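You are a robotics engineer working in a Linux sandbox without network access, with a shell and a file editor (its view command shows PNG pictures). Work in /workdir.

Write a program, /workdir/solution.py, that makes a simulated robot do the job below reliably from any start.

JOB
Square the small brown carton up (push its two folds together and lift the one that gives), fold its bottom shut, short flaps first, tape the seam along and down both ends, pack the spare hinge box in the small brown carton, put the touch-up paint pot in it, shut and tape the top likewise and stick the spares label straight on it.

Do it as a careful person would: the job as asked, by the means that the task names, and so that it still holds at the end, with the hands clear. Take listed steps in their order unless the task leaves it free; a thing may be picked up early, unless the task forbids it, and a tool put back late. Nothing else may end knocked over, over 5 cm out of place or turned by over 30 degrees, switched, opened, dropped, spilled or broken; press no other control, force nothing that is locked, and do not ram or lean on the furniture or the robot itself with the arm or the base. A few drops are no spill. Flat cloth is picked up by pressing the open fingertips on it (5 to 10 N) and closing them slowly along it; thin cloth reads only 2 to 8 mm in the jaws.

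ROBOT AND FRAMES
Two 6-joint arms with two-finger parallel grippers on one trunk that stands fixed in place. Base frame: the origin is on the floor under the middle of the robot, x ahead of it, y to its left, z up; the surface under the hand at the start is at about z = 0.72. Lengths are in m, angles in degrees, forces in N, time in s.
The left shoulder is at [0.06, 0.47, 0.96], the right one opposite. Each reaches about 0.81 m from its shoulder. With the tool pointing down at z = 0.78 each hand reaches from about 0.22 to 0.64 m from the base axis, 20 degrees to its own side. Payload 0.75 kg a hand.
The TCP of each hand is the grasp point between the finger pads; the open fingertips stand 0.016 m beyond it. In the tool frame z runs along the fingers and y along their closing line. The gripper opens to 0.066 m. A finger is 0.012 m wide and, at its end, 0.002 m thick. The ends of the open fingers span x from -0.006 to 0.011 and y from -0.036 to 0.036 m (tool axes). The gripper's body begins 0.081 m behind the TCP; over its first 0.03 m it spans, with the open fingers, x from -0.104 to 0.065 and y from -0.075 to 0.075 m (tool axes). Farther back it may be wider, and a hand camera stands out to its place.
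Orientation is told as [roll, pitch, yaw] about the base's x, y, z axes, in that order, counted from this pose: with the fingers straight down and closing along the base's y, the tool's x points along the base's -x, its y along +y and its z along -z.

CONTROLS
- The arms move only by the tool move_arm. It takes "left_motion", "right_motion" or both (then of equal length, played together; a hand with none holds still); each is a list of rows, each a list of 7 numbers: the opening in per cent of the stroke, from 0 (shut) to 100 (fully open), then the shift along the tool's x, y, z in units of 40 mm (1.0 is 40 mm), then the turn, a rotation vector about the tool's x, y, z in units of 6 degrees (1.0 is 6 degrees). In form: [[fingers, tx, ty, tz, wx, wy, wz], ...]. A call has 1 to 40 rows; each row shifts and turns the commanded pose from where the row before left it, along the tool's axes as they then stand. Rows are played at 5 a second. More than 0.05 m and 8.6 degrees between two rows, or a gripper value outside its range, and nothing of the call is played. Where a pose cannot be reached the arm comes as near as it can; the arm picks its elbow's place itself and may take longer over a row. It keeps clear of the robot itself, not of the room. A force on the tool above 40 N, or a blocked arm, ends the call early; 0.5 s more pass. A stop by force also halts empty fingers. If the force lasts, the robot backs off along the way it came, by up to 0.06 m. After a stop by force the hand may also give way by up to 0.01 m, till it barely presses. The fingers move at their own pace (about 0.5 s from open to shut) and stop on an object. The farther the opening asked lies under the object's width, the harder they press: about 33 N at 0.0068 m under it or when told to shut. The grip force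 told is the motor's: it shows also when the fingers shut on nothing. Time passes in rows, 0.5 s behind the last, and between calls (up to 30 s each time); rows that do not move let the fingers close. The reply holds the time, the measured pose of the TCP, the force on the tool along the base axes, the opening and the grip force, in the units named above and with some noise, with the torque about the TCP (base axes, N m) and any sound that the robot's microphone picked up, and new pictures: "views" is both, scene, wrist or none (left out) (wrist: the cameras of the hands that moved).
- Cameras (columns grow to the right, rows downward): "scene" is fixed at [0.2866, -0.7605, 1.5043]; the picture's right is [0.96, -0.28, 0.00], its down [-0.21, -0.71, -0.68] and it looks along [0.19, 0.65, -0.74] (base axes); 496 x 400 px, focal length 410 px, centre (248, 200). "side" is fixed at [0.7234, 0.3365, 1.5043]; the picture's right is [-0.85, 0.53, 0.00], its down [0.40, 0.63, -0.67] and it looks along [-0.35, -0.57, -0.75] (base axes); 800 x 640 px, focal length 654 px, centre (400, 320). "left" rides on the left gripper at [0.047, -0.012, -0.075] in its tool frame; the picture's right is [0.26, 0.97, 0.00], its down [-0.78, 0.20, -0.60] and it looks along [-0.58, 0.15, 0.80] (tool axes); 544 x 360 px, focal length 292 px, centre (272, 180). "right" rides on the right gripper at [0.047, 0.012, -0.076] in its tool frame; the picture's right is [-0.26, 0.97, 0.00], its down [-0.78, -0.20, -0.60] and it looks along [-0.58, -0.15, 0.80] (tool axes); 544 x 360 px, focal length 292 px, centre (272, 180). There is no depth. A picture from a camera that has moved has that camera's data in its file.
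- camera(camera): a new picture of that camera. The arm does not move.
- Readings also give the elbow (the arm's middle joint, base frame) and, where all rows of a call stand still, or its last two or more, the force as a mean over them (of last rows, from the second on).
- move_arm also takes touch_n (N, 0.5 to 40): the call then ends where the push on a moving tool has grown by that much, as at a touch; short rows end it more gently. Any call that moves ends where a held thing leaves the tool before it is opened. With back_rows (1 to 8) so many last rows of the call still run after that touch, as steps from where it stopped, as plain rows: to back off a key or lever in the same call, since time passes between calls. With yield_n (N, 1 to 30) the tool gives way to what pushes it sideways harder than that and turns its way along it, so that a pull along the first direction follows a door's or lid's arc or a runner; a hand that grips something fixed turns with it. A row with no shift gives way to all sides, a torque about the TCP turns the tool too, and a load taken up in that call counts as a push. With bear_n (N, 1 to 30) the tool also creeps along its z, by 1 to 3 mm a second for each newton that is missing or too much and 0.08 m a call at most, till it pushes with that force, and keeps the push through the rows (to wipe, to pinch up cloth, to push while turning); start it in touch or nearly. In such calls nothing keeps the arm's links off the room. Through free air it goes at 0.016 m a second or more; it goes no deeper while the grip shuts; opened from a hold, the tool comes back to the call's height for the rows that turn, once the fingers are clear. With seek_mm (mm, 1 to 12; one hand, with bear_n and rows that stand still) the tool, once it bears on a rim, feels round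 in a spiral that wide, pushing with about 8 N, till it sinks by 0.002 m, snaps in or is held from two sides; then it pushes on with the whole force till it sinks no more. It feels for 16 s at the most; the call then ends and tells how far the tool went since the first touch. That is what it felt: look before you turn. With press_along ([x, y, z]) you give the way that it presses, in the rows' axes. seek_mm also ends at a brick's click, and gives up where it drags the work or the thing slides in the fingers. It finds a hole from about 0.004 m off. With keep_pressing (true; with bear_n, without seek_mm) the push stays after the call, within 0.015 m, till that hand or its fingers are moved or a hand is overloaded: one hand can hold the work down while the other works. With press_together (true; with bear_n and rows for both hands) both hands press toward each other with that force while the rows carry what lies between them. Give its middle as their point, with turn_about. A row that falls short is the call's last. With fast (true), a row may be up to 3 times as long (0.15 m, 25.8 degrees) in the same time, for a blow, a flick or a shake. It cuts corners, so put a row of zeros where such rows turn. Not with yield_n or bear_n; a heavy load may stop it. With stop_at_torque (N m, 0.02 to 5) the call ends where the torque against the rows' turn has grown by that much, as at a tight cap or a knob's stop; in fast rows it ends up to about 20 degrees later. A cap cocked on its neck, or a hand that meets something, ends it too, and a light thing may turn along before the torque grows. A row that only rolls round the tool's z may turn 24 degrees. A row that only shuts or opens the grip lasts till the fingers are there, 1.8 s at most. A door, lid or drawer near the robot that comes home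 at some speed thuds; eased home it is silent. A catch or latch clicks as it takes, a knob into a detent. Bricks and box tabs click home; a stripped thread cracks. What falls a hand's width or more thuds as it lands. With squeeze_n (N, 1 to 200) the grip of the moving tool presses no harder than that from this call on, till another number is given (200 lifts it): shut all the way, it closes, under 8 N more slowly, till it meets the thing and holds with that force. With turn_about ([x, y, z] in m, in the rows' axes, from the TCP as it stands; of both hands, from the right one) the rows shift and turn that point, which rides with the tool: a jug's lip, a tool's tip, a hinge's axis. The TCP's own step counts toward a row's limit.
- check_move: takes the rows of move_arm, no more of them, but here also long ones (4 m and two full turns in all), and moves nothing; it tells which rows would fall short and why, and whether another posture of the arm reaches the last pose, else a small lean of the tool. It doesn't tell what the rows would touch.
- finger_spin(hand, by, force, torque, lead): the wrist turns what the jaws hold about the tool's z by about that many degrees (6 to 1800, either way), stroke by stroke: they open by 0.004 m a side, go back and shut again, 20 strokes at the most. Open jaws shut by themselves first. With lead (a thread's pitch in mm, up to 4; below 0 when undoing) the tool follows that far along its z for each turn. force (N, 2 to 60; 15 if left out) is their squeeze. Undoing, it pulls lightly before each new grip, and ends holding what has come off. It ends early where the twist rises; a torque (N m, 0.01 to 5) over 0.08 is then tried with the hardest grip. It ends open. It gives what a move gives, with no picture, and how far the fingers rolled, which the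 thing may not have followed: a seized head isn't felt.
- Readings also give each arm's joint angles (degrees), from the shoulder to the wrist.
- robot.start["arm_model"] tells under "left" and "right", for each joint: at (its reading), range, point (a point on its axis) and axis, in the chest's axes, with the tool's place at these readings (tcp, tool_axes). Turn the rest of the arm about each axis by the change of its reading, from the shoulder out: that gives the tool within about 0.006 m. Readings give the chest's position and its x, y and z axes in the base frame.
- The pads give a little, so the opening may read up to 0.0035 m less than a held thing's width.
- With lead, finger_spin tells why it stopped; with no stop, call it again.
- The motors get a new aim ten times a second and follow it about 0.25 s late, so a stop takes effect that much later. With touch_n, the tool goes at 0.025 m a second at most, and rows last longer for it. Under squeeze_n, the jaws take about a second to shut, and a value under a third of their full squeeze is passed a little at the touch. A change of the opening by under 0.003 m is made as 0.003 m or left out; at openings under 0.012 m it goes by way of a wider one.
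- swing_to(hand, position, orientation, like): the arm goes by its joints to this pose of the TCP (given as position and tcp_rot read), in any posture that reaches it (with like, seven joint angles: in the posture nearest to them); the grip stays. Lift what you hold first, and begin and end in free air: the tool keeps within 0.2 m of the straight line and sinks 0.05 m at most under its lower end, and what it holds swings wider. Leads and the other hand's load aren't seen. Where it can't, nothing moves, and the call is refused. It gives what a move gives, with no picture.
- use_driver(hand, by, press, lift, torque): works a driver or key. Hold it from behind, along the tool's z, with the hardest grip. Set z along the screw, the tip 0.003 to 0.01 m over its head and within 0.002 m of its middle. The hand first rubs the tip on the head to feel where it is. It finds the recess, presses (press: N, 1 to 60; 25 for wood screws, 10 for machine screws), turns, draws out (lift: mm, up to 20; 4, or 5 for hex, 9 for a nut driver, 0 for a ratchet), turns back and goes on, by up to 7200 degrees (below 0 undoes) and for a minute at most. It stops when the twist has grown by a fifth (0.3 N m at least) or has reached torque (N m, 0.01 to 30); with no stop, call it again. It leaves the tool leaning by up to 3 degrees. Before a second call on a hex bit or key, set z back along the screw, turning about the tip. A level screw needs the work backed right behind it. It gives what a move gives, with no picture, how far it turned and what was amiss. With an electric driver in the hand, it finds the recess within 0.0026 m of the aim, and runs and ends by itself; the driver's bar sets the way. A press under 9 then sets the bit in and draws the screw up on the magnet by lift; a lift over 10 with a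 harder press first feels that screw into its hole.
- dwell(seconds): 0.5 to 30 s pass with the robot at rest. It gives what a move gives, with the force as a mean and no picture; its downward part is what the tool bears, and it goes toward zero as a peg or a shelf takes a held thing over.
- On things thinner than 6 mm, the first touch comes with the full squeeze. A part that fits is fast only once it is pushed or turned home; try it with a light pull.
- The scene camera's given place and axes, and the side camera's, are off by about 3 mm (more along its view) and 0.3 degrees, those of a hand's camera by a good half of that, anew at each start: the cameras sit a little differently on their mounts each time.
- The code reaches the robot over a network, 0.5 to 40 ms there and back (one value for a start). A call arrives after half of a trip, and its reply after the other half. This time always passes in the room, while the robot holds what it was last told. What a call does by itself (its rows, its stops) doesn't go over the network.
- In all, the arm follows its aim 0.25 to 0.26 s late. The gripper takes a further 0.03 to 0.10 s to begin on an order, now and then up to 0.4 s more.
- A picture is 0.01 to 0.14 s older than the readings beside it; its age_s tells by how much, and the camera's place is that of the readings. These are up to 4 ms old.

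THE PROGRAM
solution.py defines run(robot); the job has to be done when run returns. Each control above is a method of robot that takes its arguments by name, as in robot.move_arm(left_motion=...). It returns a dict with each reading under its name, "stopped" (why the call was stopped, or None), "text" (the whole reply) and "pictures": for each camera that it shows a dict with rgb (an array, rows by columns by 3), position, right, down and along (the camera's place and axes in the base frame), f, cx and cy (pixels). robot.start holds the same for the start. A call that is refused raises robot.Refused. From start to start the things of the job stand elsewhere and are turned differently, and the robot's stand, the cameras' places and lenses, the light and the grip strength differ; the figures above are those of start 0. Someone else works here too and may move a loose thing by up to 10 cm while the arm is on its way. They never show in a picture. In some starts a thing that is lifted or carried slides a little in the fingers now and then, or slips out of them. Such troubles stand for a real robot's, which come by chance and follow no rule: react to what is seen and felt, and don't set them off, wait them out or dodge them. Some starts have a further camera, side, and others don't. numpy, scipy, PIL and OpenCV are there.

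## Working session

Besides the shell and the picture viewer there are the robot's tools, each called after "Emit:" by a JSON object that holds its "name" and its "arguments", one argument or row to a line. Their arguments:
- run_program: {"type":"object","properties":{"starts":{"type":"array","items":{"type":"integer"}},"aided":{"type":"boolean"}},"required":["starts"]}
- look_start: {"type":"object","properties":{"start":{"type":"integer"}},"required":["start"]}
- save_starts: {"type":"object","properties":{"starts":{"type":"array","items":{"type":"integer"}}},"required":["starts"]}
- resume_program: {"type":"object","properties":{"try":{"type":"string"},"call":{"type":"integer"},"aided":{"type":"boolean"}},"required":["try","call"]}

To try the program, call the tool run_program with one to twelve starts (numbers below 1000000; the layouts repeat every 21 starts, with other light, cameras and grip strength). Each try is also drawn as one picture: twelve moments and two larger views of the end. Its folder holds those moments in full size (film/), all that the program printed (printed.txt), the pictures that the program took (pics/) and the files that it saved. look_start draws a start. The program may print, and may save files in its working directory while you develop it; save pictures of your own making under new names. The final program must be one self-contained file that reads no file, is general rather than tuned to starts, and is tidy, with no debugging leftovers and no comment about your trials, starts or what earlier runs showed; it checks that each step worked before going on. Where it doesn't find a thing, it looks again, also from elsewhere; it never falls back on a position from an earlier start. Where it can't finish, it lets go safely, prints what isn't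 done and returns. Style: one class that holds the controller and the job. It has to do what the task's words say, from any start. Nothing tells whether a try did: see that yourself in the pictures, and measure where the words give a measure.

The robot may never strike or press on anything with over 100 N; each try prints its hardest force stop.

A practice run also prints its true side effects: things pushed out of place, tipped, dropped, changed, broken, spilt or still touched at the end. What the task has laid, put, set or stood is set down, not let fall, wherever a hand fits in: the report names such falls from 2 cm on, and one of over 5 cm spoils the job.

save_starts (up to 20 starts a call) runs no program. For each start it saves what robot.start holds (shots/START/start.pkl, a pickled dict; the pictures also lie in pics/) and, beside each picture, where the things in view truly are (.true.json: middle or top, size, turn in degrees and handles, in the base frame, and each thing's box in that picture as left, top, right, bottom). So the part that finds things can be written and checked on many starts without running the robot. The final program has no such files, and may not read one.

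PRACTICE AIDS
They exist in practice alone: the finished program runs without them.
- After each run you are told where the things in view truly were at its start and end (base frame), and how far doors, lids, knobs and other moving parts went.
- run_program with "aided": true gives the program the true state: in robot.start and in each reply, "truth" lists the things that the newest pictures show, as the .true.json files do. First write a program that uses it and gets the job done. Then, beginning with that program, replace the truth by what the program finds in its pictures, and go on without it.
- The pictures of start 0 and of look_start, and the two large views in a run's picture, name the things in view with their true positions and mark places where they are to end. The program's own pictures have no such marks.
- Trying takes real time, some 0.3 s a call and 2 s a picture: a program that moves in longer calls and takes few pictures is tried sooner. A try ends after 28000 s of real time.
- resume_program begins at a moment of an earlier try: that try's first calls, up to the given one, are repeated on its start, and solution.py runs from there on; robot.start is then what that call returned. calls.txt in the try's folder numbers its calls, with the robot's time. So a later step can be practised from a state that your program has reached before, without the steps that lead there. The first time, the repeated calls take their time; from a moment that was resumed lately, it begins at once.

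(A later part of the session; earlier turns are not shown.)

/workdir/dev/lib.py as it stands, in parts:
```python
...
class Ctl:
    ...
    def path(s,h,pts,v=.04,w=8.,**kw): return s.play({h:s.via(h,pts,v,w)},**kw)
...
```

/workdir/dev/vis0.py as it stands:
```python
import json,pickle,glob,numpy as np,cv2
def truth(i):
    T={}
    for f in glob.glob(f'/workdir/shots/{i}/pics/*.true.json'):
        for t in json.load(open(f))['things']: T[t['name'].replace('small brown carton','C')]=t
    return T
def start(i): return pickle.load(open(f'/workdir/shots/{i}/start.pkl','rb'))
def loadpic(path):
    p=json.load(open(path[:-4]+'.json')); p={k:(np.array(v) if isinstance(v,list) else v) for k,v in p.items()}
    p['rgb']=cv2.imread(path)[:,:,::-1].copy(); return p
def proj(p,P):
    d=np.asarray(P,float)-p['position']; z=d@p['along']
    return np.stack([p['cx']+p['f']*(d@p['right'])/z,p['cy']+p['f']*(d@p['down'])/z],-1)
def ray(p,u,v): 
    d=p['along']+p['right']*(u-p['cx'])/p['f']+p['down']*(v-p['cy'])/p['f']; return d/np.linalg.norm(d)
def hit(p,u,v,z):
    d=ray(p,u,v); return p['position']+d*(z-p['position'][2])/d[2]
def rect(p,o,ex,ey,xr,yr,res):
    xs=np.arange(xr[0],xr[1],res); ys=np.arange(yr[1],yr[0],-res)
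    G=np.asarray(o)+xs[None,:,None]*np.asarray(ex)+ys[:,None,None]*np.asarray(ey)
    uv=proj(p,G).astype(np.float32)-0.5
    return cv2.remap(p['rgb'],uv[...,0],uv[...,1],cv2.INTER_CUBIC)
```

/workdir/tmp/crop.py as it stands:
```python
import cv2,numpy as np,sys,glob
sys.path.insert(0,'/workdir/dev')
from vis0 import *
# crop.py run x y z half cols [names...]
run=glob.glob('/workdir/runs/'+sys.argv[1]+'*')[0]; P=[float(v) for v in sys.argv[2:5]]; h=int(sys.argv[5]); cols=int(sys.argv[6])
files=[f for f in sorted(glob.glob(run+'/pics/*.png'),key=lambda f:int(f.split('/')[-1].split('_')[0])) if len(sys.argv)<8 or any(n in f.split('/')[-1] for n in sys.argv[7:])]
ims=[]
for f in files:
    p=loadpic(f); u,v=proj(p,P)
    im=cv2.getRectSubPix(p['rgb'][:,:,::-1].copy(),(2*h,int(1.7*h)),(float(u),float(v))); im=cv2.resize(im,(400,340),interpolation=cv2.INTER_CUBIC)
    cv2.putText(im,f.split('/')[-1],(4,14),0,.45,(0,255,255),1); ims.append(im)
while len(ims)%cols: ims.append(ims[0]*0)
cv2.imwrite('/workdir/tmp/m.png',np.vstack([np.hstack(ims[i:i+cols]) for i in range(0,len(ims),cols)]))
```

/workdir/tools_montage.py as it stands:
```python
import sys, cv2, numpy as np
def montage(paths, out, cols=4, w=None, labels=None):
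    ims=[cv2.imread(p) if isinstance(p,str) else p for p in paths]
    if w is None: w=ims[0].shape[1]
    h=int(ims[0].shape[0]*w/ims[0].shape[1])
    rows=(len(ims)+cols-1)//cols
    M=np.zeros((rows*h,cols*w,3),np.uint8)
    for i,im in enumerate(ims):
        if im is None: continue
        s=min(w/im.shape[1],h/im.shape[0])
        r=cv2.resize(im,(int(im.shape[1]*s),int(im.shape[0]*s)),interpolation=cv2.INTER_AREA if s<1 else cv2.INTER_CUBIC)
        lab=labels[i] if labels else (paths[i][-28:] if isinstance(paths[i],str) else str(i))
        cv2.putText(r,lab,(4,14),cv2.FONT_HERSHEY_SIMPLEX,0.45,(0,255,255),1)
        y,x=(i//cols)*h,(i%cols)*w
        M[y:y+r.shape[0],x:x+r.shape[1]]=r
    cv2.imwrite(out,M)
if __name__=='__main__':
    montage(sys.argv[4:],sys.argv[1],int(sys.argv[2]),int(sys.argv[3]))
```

Emit:
{"name": "resume_program", "arguments": {
  "try": "064_start10",
  "call": 368,
  "aided": true
}}

```text
start 10: the program ran to its end; ended at 748 s after 25 calls; force stops 0; side effects: none; picture: runs/065_start10/film.png
truly, at the start (base frame, m): small brown carton middle [0.42, -0.015, 0.722], turned -85.0 degrees; spare hinge box middle [0.453, -0.429, 0.741], turned -104.0 degrees; small brown carton inside top [0.375, -0.019, 0.808], turned -85.0 degrees; touch-up paint pot middle [0.56, -0.414, 0.748], turned -125.0 degrees; spares label middle [0.587, 0.168, 0.795], turned -119.0 degrees; small brown carton back wall middle [0.436, -0.184, 0.732], turned to 178.0 degrees (shut 90.0, open 0.0); small brown carton back top flap middle [0.529, -0.175, 0.732], turned to 0.0 degrees (shut 90.0, open 0.0); small brown carton back bottom flap middle [0.342, -0.192, 0.732], turned to 0.0 degrees (shut 90.0, open 0.0);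 small brown carton left bottom flap middle [0.327, 0.012, 0.729], turned to 0.0 degrees (shut 90.0, open 0.0); small brown carton front bottom flap middle [0.326, -0.023, 0.722], turned to 0.0 degrees (shut 90.0, open 0.0); small brown carton left wall middle [0.416, 0.02, 0.729], turned to 2.0 degrees (shut 90.0, open 0.0); red tape gun middle [0.434, -0.557, 0.749], turned -1.0 degrees; small brown carton left top flap middle [0.506, 0.029, 0.729], turned to 0.0 degrees (shut 90.0, open 0.0); carton leaflet middle [0.799, -0.185, 0.853], turned -92.0 degrees; small brown carton front top flap middle [0.513, -0.006, 0.722], turned to 0.0 degrees (shut 90.0, open 0.0)
truly, at the end (base frame, m): small brown carton middle [0.351, -0.162, 0.772], turned 156.0 degrees; spares label middle [0.406, -0.042, 0.826], turned -114.0 degrees; red tape gun middle [0.439, -0.547, 0.749], turned 3.0 degrees; small brown carton front top flap middle [0.369, -0.123, 0.823], turned to 90.3 degrees (shut 90.0, open 0.0); small brown carton left top flap middle [0.459, -0.115, 0.818], turned to 91.4 degrees (shut 90.0, open 0.0); small brown carton left wall middle [0.498, -0.133, 0.772], turned to 90.4 degrees (shut 90.0, open 0.0); small brown carton back top flap middle [0.405, -0.044, 0.823], turned to 90.4 degrees (shut 90.0, open 0.0); small brown carton right top flap middle [0.315, -0.052, 0.818], turned to 91.5 degrees (shut 90.0, open 0.0); label feeder middle [0.61, 0.155, 0.757], turned -119.0 degrees; vice jaw middle [0.764, 0.49, 0.813], slid to -0.002 (shut -0.002, open 0.055); small brown carton right wall middle [0.276, -0.034, 0.772], turned to 90.4 degrees (shut 90.0, open 0.0); orange t-shirt middle [0.427, -0.747, 0.764], its own corners (two of the hem, then the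 upper outer ends) [[0.333, -0.755, 0.723], [0.437, -0.729, 0.722], [0.346, -0.876, 0.732], [0.358, -0.688, 0.721]], the middle of its top edge [0.537, -0.779, 0.725], 12% lying open; small brown carton back wall middle [0.423, -0.004, 0.772], turned to 89.6 degrees (shut 90.0, open 0.0)
truly, parts that move: small brown carton back wall turns from 90 (shut) to 0 (open) degrees: 178 at the start, 89.6 to 178 on the way, 89.6 at the end; small brown carton back top flap turns from 90 (shut) to 0 (open) degrees: 0 at the start, 0 to 90.4 on the way, 90.4 at the end; small brown carton back bottom flap turns from 90 (shut) to 0 (open) degrees: 0 at the start, 0 to 0 on the way, 0 at the end; small brown carton left bottom flap turns from 90 (shut) to 0 (open) degrees: 0 at the start, 0 to 0 on the way, 0 at the end; small brown carton front bottom flap turns from 90 (shut) to 0 (open) degrees: 0 at the start, 0 to 0 on the way, 0 at the end; small brown carton left wall turns from 90 (shut) to 0 (open) degrees: 2 at the start, 2 to 90.4 on the way, 90.4 at the end; small brown carton left top flap turns from 90 (shut) to 0 (open) degrees: 0 at the start, 0 to 91.7 on the way, 91.4 at the end; small brown carton front top flap turns from 90 (shut) to 0 (open) degrees: 0 at the start, 0 to 90.3 on the way, 90.3 at the end
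#372 over [-33.  45.  85.] [ 148. -266.  148.] L [ 6. 44. 62.] 0 31 [0.861, 0.914] [368. -83.] -25
#373 lay [-34.  46.  44.] [ 148. -266.  148.] L [ 6. 46. 23.] 0 28 [0.824, 0.873] [368. -83.] -25
#374 lay [-38.  47.  33.] [ 148. -266.  148.] L [ 6. 46. 17.] 0 21 [0.824, 0.862] [368. -83.] -25
#375 lay [-44.  47.  15.] [ 148. -266.  148.] L [ 1. 46.  9.] 0 7 [0.824, 0.845] [368. -83.] -25
#376 lay [-43.  46.  11.] [ 147. -265.  148.] L [ 2. 46.  7.] 0 0 [0.824, 0.842] [367. -84.] -25
#377 lay [-43.  46.  11.] [ 147. -265.  149.] L [ 2. 45.  8.] 0 0 [0.824, 0.843] [368. -84.] -25
#382 pressed [-42.  46.  12.] [25. 44.  6.] L [ 3. 45.  8.] 0 0 [0.824, 0.843] [366. -84.] -25
#383 opened [-42.  46.  11.] [22. 44.  6.] L [ 1. 45.  4.] 0 0 [0.824, 0.836] [366. -84.] -25
#385 back [-67.  49.   7.] [22. 44.  7.] L [ 1. 45.  0.] 1 0 [0.824, 0.828] [360. -80.] -25
#387 back [-92.  49.  64.] [22. 44.  7.] L [ 1. 45.  0.] 1 0 [0.824, 0.827] [360. -80.] -25
#389 wiped [ 65. 438. 279.] [20. 43.  7.] L [ 0. 45.  0.] 0 0 [0.824, 0.827] [320. -60.] -22
#390 wiped [ -7. 431. 280.] [18. 44.  6.] L [-0. 45.  0.] 1 0 [0.824, 0.827] [382. -77.] -23
#392 end [-24. 435. 280.] [ 125. -275.  146.] L [ 0. 46.  0.] 0 0 [0.824, 0.827] [387. -84.] -24
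```

```bash
cd /workdir && python3 tmp/crop.py 065 .37 -.05 .83 120 4 side; python3 - <<'E'
import cv2
m=cv2.imread('/workdir/tmp/m.png'); print(m.shape)
import numpy as np
t=[m[r*340:(r+1)*340,c*400:(c+1)*400] for r in range(m.shape[0]//340) for c in range(4)]
cv2.imwrite('/workdir/tmp/m.png',np.hstack([t[1],t[2],t[4]]))
E
```

```text
(340, 1600, 3)Traceback (most recent call last):
  File "<stdin>", line 5, in <module>
IndexError: list index out of range
```

View /workdir/tmp/m.png

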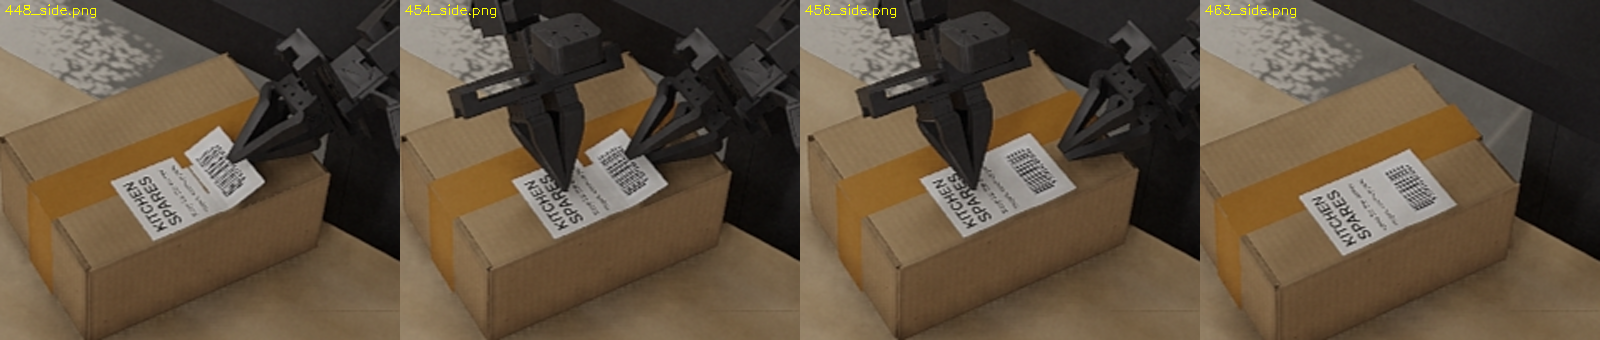

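```bash
cd /workdir
cat dev/e10.py dev/e11.py; for r in 018 019 031; do echo "== $r"; cut -c1-130 runs/${r}*/printed.txt | head -34; done
```

```text
def experiment(c):
    p=vec(.36,-.10,.88); out=[]
    c.swing(left=spy(c,'left',p+vec(0,.21,.05),p+Z*.05),right=(p,DOWN))
    for grip,yaw in((0,0),(0,90),(100,90)):
        c.swing(right=(p,rot(Z,yaw)@DOWN),grip={'right':grip},rest=4)
        v=c.look('left'); pp,R=c.pose('right'); ax=R[:,0] if yaw==0 else R[:,1]
        a=np.arange(-.12,.12,.0005); b=np.arange(-.2,.04,.0005)
        G=pp+a[None,:,None]*ax+b[:,None,None]*R[:,2]
        uv=project(v,G).astype(np.float32); im=cv2.remap(v['rgb'],uv[...,0],uv[...,1],cv2.INTER_CUBIC)
        im=(255*(im/255.)**.6).astype(np.uint8)
        for k in range(0,481,40):
            im[::4,min(k,479)]=(255,255,0) if k==240 else (0,255,0); im[min(k,479),::4]=(255,255,0) if k==400 else (0,255,0)
        out.append(im)
    cv2.imwrite('prof.png',np.hstack(out)[:,:,::-1])
    # self-collision map of the left arm
    for yaw in(0,-25,-50):
      for z in(.85,.89,.93):
        c.swing(left=(vec(.36,.12,.95),frame([cosd(yaw),sind(yaw),-.01],y=-Z)),right=(vec(.35,-.42,1.0),DOWN)) if z==.85 else 0
        p0,R0=c.command['left']; res=[]
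        for y in(.12,.05,-.02):
            for x in np.arange(.36,.15,-.02):
                d=R0.T@(vec(x,y,z)-p0)/.04
                r=c.robot.check_move(left_motion=[[100,*d,0,0,0]])
                if 'short' in r['text']: break
            res.append(round(x,2))
        print(yaw,z,res,r['text'][:150])
def experiment(c):
    c.shift('right',vec(0,-.02,.02),.2); brief(c,'rel')
    c.shift('right',vec(0,-.04,.04),.3); brief(c,'rel')
    c.call('dwell',seconds=1); brief(c,'1s')
    c.call('dwell',seconds=20); brief(c,'20s'); c.state()
== 018
#33 touch C[0.42, -0.006, 0.722] yaw-85.0 tilt0 wall 2.0 L[2. 0. 3.][-5.  6.  3.] R[ 3. -1.  3.][-7. -4.  4.]
#34 moved C[0.401, -0.022, 0.722] yaw-79.0 tilt0 wall 2.0 L[6. 4. 2.][ 8. -6. -2.] R[3. 2. 3.][ 6.  2. -6.]
#37 planted C[0.397, -0.022, 0.722] yaw-78.0 tilt0 wall 2.0 L[-1. -1.  3.][-3.  3.  4.] R[2. 1. 3.][ 5.  2. -6.]
#38 lift C[0.408, -0.012, 0.729] yaw-71.0 tilt2 wall 2.0 L[1. 0. 2.][-4.  6.  8.] R[  6. -14.  -1.][ 1. -4.  0.]
#39 0.008 C[0.408, -0.012, 0.73] yaw-71.0 tilt3 wall 2.0 L[1. 0. 2.][-4.  6.  8.] R[  8. -21.  -1.][ 1. -8. -6.]
#40 0.016 C[0.409, -0.012, 0.731] yaw-70.0 tilt3 wall 2.0 L[1. 0. 2.][-4.  7. 10.] R[ 12. -28.  -1.][  2. -10.  -6.]
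#41 0.024 C[0.409, -0.012, 0.732] yaw-70.0 tilt4 wall 2.0 L[1. 0. 2.][-4.  6.  9.] R[ 16. -35.  -1.][  2. -12.  -5.]
#42 0.032 C[0.41, -0.011, 0.734] yaw-70.0 tilt4 wall 2.0 L[1. 0. 2.][-6.  8. 10.] R[ 19. -42.  -1.][  3. -15.  -5.]
#43 0.04 C[0.41, -0.011, 0.723] yaw-69.0 tilt1 wall 16.2 L[1. 0. 2.][-5.  8.  9.] R[ 21. -46.   1.][  3. -15.  -3.]
#44 70 C[0.421, -0.009, 0.724] yaw-64.0 tilt1 wall 68.0 L[1. 0. 2.][-4.  6.  6.] R[ 13. -17.  10.][ -5. -10.   8.]
#45 back C[0.412, -0.011, 0.723] yaw-69.0 tilt1 wall 13.9 L[1. 0. 2.][-4.  6.  9.] R[1. 2. 2.][ 2. -0.  4.]
#46 open C[0.412, -0.011, 0.724] yaw-69.0 tilt1 wall 15.1 L[1. 0. 2.][-4.  6.  8.] R[-1.  3.  3.][-2. -1.  2.]
#47 15 C[0.418, -0.007, 0.723] yaw-70.0 tilt0 wall 18.0 L[-0. -0. -0.][ 2.  0. -6.] R[ 0. -4. -1.][ 6. -0. -5.]
#48 30 C[0.419, -0.007, 0.723] yaw-70.0 tilt1 wall 33.1 L[ 0. -0.  1.][ 1. -1. -6.] R[ 4. -6. -1.][ 1. -2. -5.]
#49 60 C[0.423, -0.006, 0.725] yaw-70.0 tilt1 wall 57.8 L[3. 1. 1.][ 3.  0. -7.] R[  7. -10.   0.][ 0. -4. -3.]
#50 80 C[0.423, -0.005, 0.724] yaw-67.0 tilt1 wall 80.4 L[-1.  1. -0.][0. 2. 2.] R[ 6. -7.  1.][ 3. -2.  4.]
#51 90 C[0.427, -0.001, 0.723] yaw-67.0 tilt1 wall 88.2 L[ 1.  5. -2.][2. 1. 0.] R[ 9. -8.  6.][-6. -7.  6.]
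#53 press C[0.431, 0.002, 0.723] yaw-65.0 tilt1 wall 89.8 L[ 2.  6. -2.][ 2.  3. -1.] R[ 5. -3. 12.][ -9. -10.  12.]
#55 left away C[0.432, 0.003, 0.722] yaw-65.0 tilt0 wall 89.3 L[-1. -0.  4.][ 0. -1. -4.] R[ 5. -2. 12.][-6. -5. 11.]
#56 120 C[0.437, 0.011, 0.722] yaw-67.0 tilt0 wall 119.7 L[-0.  0.  5.][ 2. -2. -5.] R[-7.  8. 10.][-9. -5.  6.]
#57   back 105 C[0.437, 0.011, 0.722] yaw-67.0 tilt0 wall 103.7 L[-0.  0.  6.][ 1. -2. -3.] R[1. 3. 7.][9. 6. 3.]
#58   back 90 C[0.437, 0.011, 0.724] yaw-67.0 tilt2 wall 89.3 L[-1.  0.  6.][ 1. -2. -2.] R[ 4. -1.  7.][9. 4. 0.]
#59 135 C[0.449, 0.001, 0.722] yaw-62.0 tilt0 wall 135.0 L[-0.  0.  6.][ 2. -1. -3.] R[ 3. -2. 10.][-11. -14.   8.]
#60   back 120 C[0.447, -0.004, 0.722] yaw-62.0 tilt1 wall 125.1 L[-0.  0.  6.][ 2. -1. -3.] R[ 1. -1. -1.][11. 10. -2.]
#61   back 105 C[0.447, -0.005, 0.723] yaw-63.0 tilt1 wall 112.2 L[-0.  0.  7.][ 2. -1. -2.] R[ 2.  1. -0.][10.  7. -1.]
#62   back 90 C[0.446, -0.005, 0.725] yaw-63.0 tilt4 wall 99.6 L[-0. -0.  7.][ 2. -1. -2.] R[2. 2. 5.][8. 6. 0.]
#63 STOP stopped in row 16 (right hand): the force on the tool passed its limit at 40 N (the readin
#63 150 C[0.425, 0.02, 0.722] yaw-74.0 tilt0 wall 135.0 L[-0. -0.  8.][-2.  1. -1.] R[-0.  0. -0.][6. 8. 4.]
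#64   back 135 C[0.432, -0.006, 0.722] yaw-74.0 tilt0 wall 135.0 L[-0. -0.  8.][-1.  1. -1.] R[0. 6. 6.][12. 12.  0.]
#65   back 120 C[0.433, -0.011, 0.722] yaw-73.0 tilt0 wall 122.3 L[-0.  0.  8.][-1.  2. -1.] R[1. 2. 3.][11. 10. -0.]
#66   back 105 C[0.433, -0.011, 0.722] yaw-73.0 tilt0 wall 108.9 L[-0.  0.  8.][-1.  1. -0.] R[2. 2. 3.][10.  8. -3.]
#67   back 90 C[0.432, -0.011, 0.722] yaw-73.0 tilt1 wall 95.3 L[-0.  0.  8.][-1.  1. -1.] R[2. 1. 6.][ 9.  5. -1.]
== 019
#68 rel C[0.432, -0.011, 0.722] yaw-73.0 tilt0 wall 88.0 L[-0. -0.  8.][-1.  1. -1.] R[-1.  1.  2.][10.  5. -4.]
#69 rel C[0.432, -0.011, 0.722] yaw-73.0 tilt0 wall 87.7 L[-0. -0.  8.][-1.  0. -1.] R[ 0. -1.  2.][10.  4. -3.]
#70 1s C[0.432, -0.011, 0.722] yaw-73.0 tilt0 wall 87.7 L[-0. -0.  8.][-1.  0. -1.] R[-0. -1.  2.][ 9.  4. -3.]
#71 20s C[0.432, -0.011, 0.722] yaw-73.0 tilt0 wall 87.7 L[ 0. -0.  8.][0. 1. 0.] R[-2. -2.  4.][ 4.  2. -2.]
#71  C[0.432, -0.011, 0.722] yaw -73.0 tilt 0 wall 88 botLRFB 0 1 1 1 top 0 0 0 0
== 031
#32 planted C[0.42, -0.015, 0.722] yaw-85.0 tilt0 wall 2.0 L[ 1. -1.  2.][-7.  7. 10.] R[-1. -2.  1.][-5. -2.  4.]
#33 push C[0.421, -0.007, 0.722] yaw-85.0 tilt0 wall 2.0 L[ 3. -0.  2.][-5.  6.  9.] R[3. 1. 4.][-7. -7.  2.]
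#35 lift C[0.418, -0.008, 0.737] yaw-84.0 tilt4 wall 2.0 L[-2. -2. -1.][ 5.  4. -9.] R[5. 1. 4.][-2. -8.  2.]
#36 10 C[0.418, -0.008, 0.737] yaw-84.0 tilt5 wall 3.6 L[-2. -2.  0.][ 4.  7. -9.] R[4. 2. 4.][ -5. -13.   1.]
#37 13 C[0.419, -0.008, 0.736] yaw-85.0 tilt5 wall 5.1 L[-1. -3.  1.][ 5. 11. -5.] R[4. 2. 4.][ -6. -19.   2.]
#39 18 C[0.422, -0.007, 0.758] yaw-86.0 tilt10 wall 4.6 L[  4.  13. -12.][ 0. 11. -8.] R[2. 6. 4.][ -6. -17.   3.]
#40 40 C[0.44, -0.025, 0.798] yaw-89.0 tilt39 wall 39.3 L[25. 21.  8.][-1. 13.  4.] R[ 3. 10.  5.][ -1. -11.   2.]
#41 unplant C[0.425, -0.042, 0.799] yaw-85.0 tilt39 wall 38.2 L[4. 3. 8.][-4.  5. -0.] R[ 3. -3.  1.][ 8.  1. -4.]
#42 90 C[0.431, 0.006, 0.843] yaw-87.0 tilt85 wall 84.6 L[14.  4. 23.][-4.  8. 14.] R[ 13. -20.   2.][ -6. -12.   5.]
#45 105 C[0.433, -0.026, 0.842] yaw93.0 tilt100 wall 100.2 L[ 1. -7. 27.][-3.  4. 13.] R[-3. -1.  2.][ 2.  0. -5.]
#46 120 C[0.436, -0.131, 0.829] yaw-70.0 tilt62 wall 62.0 L[ 0.  1. -2.][-6.  8.  2.] R[-3. -1.  2.][ 2. -0. -5.]
#47 135 C[0.446, -0.147, 0.834] yaw-70.0 tilt68 wall 67.7 L[ 2.  2. -1.][-7. 10.  1.] R[-3. -1.  3.][ 1.  0. -6.]
#49 120 C[0.441, -0.133, 0.826] yaw-70.0 tilt60 wall 59.6 L[ -5.  -1. -11.][  7. -10.  -5.] R[-2. -1.  3.][ 3.  2. -5.]
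#50 105 C[0.423, -0.075, 0.722] yaw-71.0 tilt0 wall 30.9 L[-3. -1. -6.][ 6. -8. -4.] R[-2. -1.  4.][ 2.  0. -3.]
#51 90 C[0.423, -0.075, 0.722] yaw-71.0 tilt0 wall 30.9 L[-3. -2. -4.][ 6. -8. -4.] R[-2. -1.  4.][ 2.  0. -4.]
#53 free C[0.423, -0.075, 0.722] yaw-71.0 tilt0 wall 30.9 L[-2.  0. -5.][ 4. -3. -4.] R[-1. -1.  5.][ 2.  0. -3.]
```

```bash
cd /workdir && ls runs/008_start16/pics/*.png | wc -l && python3 tools_montage.py tmp/m.png 4 380 $(ls runs/008_start16/pics/*_left.png | tail -8) $(ls runs/008_start16/pics/*_right.png | tail -8)
```

```text
22
```

View /workdir/tmp/m.png

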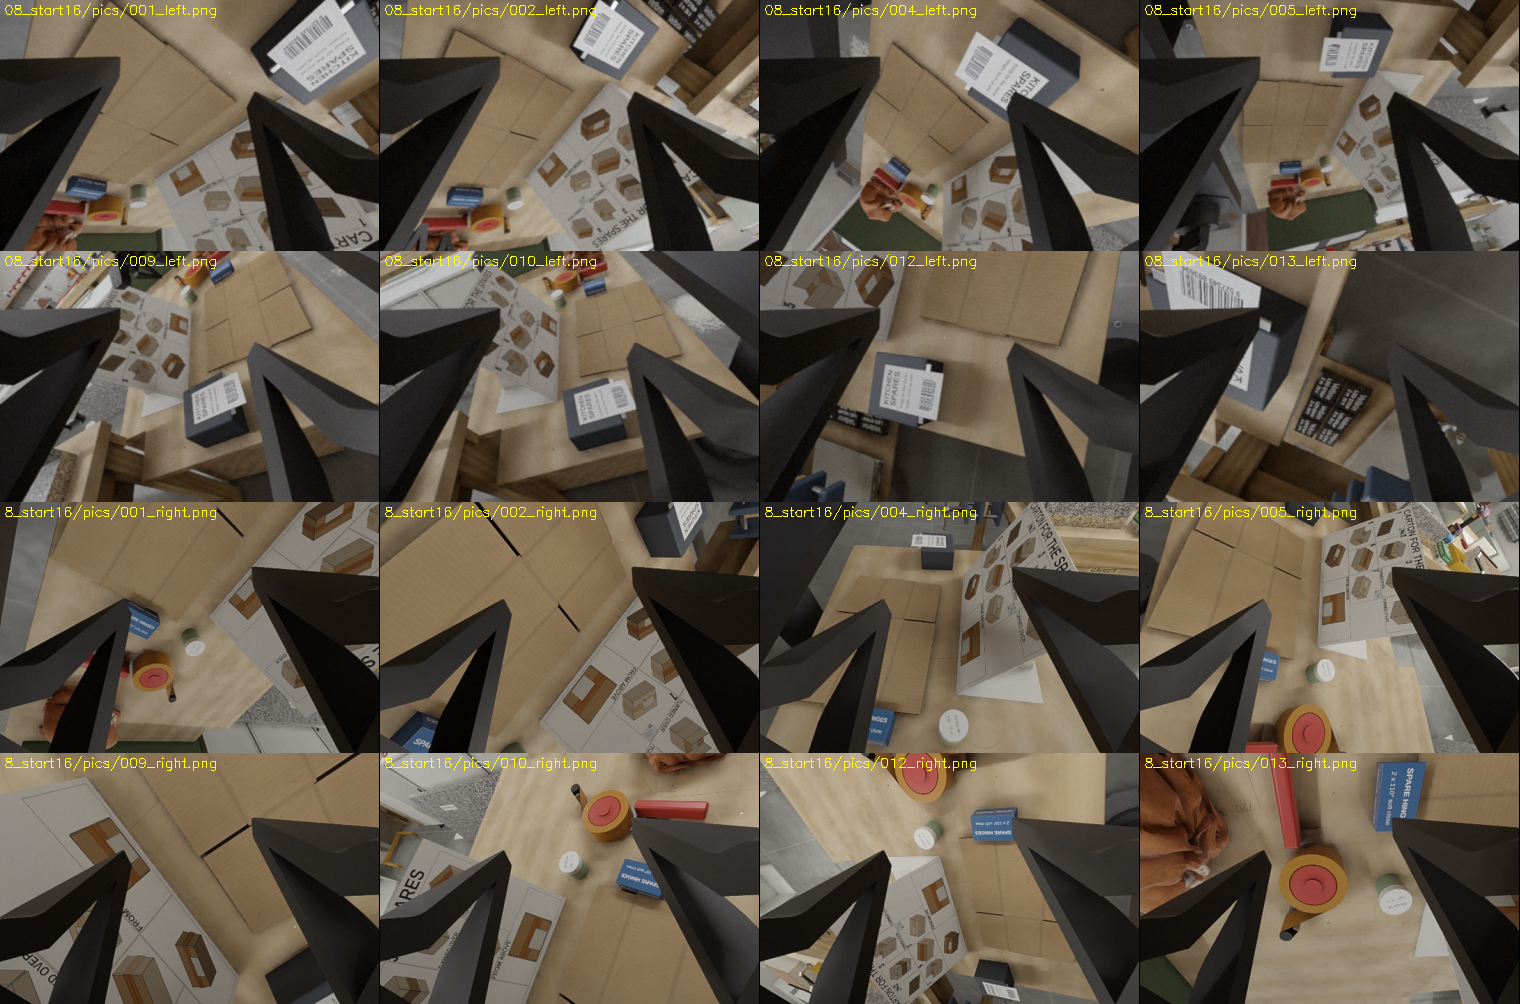

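```bash
cd /workdir && ls runs | grep -v start10 | tr '\n' ' '; ls runs/*start5*; tail -n 12 runs/*start5*/printed.txt | cut -c1-250; cat runs/*start5*/calls.txt | head -30 | tr '\n' ';'
```

```text
002_start0 003_start14 008_start16 026_start5 calls.txt
film
film.png
log.pkl
pics
printed.txt
solution.py
states.pkl
cal 3401 [-0.9  0.1  0.2  2.3 -0.7 -0.1  0.8  1.7  0.1 -0.  -0.1 -0.1 -0.3 -0.2] [-1.2 -0.  -0.1  4.2 -1.9  2.6 -2.  -1.5 -0.1  0.1  0.1 -0.1 -0.7 -0.1]
#36 touch C[0.46, -0.057, 0.722] yaw-90.0 tilt0 wall 2.0 L[-5. -5.  1.][-10.  13.   4.] R[-0.  3.  2.][-7. -3.  1.]
#37 moved C[0.383, -0.044, 0.722] yaw-82.0 tilt0 wall 2.0 L[-1. -8.  2.][ 8. -9. -2.] R[5. 4. 2.][ 7.  2. -5.]
#43 STOP stopped in row 2 (left hand): the force on the tool passed its limit at 40 N (the readings
#43 planted C[0.387, -0.043, 0.722] yaw-83.0 tilt0 wall 2.0 L[ 0. -0.  0.][ 1. -2.  1.] R[-1. -2.  0.][-2. -0. -2.]
#44 push C[0.388, -0.042, 0.722] yaw-83.0 tilt0 wall 2.0 L[ 0. -0.  0.][ 1. -1.  1.] R[3. 2. 1.][-8. -9.  8.]
#45 lift C[0.389, -0.039, 0.729] yaw-84.0 tilt3 wall 2.0 L[3. 3. 0.][1. 1. 2.] R[ 1.  7. -1.][ 1. -4. -6.]
#46 12 C[0.389, -0.038, 0.722] yaw-84.0 tilt0 wall 2.0 L[4. 3. 1.][2. 0. 1.] R[-2. 20.  2.][ 2.  1. -5.]
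#47 16 C[0.389, -0.038, 0.722] yaw-84.0 tilt0 wall 2.0 L[4. 3. 1.][2. 1. 0.] R[-5. 27.  2.][ 2.  1. -5.]
#48 20 C[0.389, -0.038, 0.722] yaw-84.0 tilt0 wall 2.0 L[4. 3. 1.][1. 0. 0.] R[-7. 35.  3.][ 2.  0. -4.]
1 3.0 s move_arm;2 3.0 s camera;3 3.0 s camera;4 5.3 s move_arm;5 5.3 s camera;6 5.3 s camera;7 9.0 s move_arm;8 9.0 s camera;9 9.0 s camera;10 11.3 s move_arm;11 11.3 s camera;12 11.4 s camera;13 11.4 s camera;14 16.3 s move_arm;15 16.3 s camera;16 16.3 s camera;17 19.2 s move_arm;18 19.2 s camera;19 19.2 s camera;20 23.2 s move_arm;21 23.2 s camera;22 23.2 s camera;23 26.7 s move_arm;24 26.7 s camera;25 26.7 s camera;26 32.3 s camera;27 35.9 s move_arm;28 37.2 s move_arm;29 38.1 s move_arm;30 39.0 s move_arm;
```

```bash
cd /workdir && python3 - <<'E'
import sys,pickle; sys.path.insert(0,'/workdir/dev')
from vis0 import *
for i in range(20):
    T=truth(i); t=T['C']; print(i,t['centre'][:2],t['yaw'],end=' | ')
S=pickle.load(open('runs/026_start5/states.pkl','rb')); last={}
for n in sorted(S):
    T=pickle.loads(S[n])['T']
    for k in('C','spare hinge box','touch-up paint pot','red tape gun','label feeder'):
        if k in T:
            v=(tuple(T[k]['centre'][:2]),T[k]['yaw'])
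            if v!=last.get(k): print('\n',n,k,v,end=''); last[k]=v
    if n>37: break
E
tail -22 runs/026_start5/solution.py | cut -c1-220
```

```text
0 [0.407, -0.115] -96.0 |     return True
def roll1(c,end):
    m,ex,ey,ez=cpose(c)
    g=m+ey*.035
    P=pinch_poses(g,ex,.1235,ez,25); A=pinch_poses(g,ex,.15,ez,25)
    up=lambda P,d:{h:(p+Z*d,R) for h,(p,R) in P.items()}
    yaw=heading(ex)-90; end=vec(*end,.72+.136)
    W=[up(P,.04)]
    for k in range(1,7):
        f=k/6; W.append(carried(P,m,m+(end-m)*f*vec(1,1,0)+Z*np.interp(f,[0,.33,.7,1],[.04,.085,.095,.065]),rot(Z,-yaw*f)@rot(ex,90*f)))
    E=carried(P,m,end,rot(Z,-yaw)@rot(ex,90)); EA=carried(A,m,end,rot(Z,-yaw)@rot(ex,90))
    c.swing(**{h:[up(A,.12)[h],A[h],P[h]]+[w[h] for w in W]+[E[h]] for h in HANDS},grip={'left':OPEN,'right':OPEN})
    c.move(**A); c.settle(*HANDS); c.move(.3,**P)
    hold(c,P,ex,7); rel(c,'held')
    for w in W:
        c.move(.4,**w); rel(c,'roll')
        if abs(c.T['C left wall']['now']-89)>10: return
    c.move(.3,**E); brief(c,'down'); c.move(.3,**EA,press={h:np.zeros(3) for h in HANDS}); brief(c,'free'); c.state()
    c.move(**{h:(p+vec(0,s*.06,.15),R) for s,(h,(p,R)) in zip((1,-1),EA.items())})
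def experiment(c):
    c.cal(); c.pic('side')
    if square2(c,(.36,-.05)): roll1(c,(.40,-.06))Traceback (most recent call last):
  File "<stdin>", line 4, in <module>
KeyError: 'C'
```

```bash
cd /workdir && python3 - <<'E'
import sys,pickle; sys.path.insert(0,'/workdir/dev')
from vis0 import *
for i in range(20):
    T=truth(i); t=T.get('C')
    if t: print(i,t['centre'][:2],t['yaw'],end=' | ')
S=pickle.load(open('runs/026_start5/states.pkl','rb')); last={}
for n in sorted(S):
    T=pickle.loads(S[n])['T']
    for k in('C','spare hinge box','touch-up paint pot','red tape gun','label feeder'):
        if k in T:
            v=(tuple(T[k]['centre'][:2]),T[k]['yaw'])
            if v!=last.get(k): print('\n',n,k,v,end=''); last[k]=v
    if n>37: break
E
grep -n "def square2" -A16 runs/026_start5/solution.py | cut -c1-200
```

```text
0 [0.407, -0.115] -96.0 | 2 [0.425, -0.112] -84.0 | 4 [0.385, -0.038] -92.0 | 5 [0.46, -0.055] -90.0 | 6 [0.452, -0.046] -85.0 | 7 [0.362, -0.089] -76.0 | 8 [0.46, -0.055] -90.0 | 9 [0.439, -0.066] -78.0 | 10 [0.42, -0.015] -85.0 | 11 [0.448, -0.113] -83.0 | 12 [0.41, -0.105] -90.0 | 14 [0.41, -0.105] -90.0 | 15 [0.417, -0.101] -82.0 | 16 [0.391, -0.12] -98.0 | 17 [0.46, -0.055] -90.0 | 
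 1 C ((0.46, -0.055), -90.0)
 1 spare hinge box ((0.439, -0.411), 108.0)
 1 touch-up paint pot ((0.59, -0.41), -90.0)
 1 red tape gun ((0.471, -0.537), 0.0)
 1 label feeder ((0.57, 0.16), -90.0)
 28 spare hinge box ((0.386, -0.472), 105.0)
 36 C ((0.46, -0.057), -90.0)
 37 C ((0.383, -0.044), -82.0)
 38 C ((0.38, -0.032), -82.0)649:def square2(c,to):
650-    o,Rc=cframe(c)
651-    P=lambda x,y,z:o+Rc@vec(x,y,z)
652-    X0=-.005
653-    L=lambda y,z,t=0:tip(P(X0,y,z),Rc@frame([0,-sind(t),-cosd(t)],x=[0,1,0]),x=-.005)
654-    Rt=lambda y,z,t=0:tip(P(X0,y,z),Rc@frame([0,sind(t),-cosd(t)],x=[0,-1,0]),x=-.005)
655-    pr=lambda h,pose,f:pose[1].T@Rc@vec(*f)
656-    LF,RF=.1205,-.2905
657-    c.swing(left=[L(LF+.015,.12),L(LF,0,35)],right=Rt(RF-.015,.12),grip={'left':OPEN,'right':OPEN})
658-    c.move(left=L(LF+.015,.02),right=Rt(RF-.015,.02)); c.settle(*HANDS)
659-    c.move(.3,left=L(LF+.012,.005),right=Rt(RF-.012,.006)); c.settle(*HANDS)
660-    c.move(.2,left=L(LF,.005),right=Rt(RF-.001,.006),press={'left':vec(-3,0,0),'right':vec(-3,0,0)}); brief(c,'touch')
661-    o,Rc=vec(*to,.72),np.eye(3)
662-    c.move(.4,left=L(LF,.005),right=Rt(RF-.001,.006)); brief(c,'moved')
663-    c.move(.3,left=L(LF+.008,.008),right=Rt(RF-.008,.006),press={h:np.zeros(3) for h in HANDS})
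664-    c.move(.5,left=L(LF+.006,.008,35),right=Rt(RF-.008,.006,5)); c.settle(*HANDS); c.move(.2,left=L(LF+.004,-.002,35)); brief(c,'planted')
665-    o=o+Rc@vec(0,.004,0)
```

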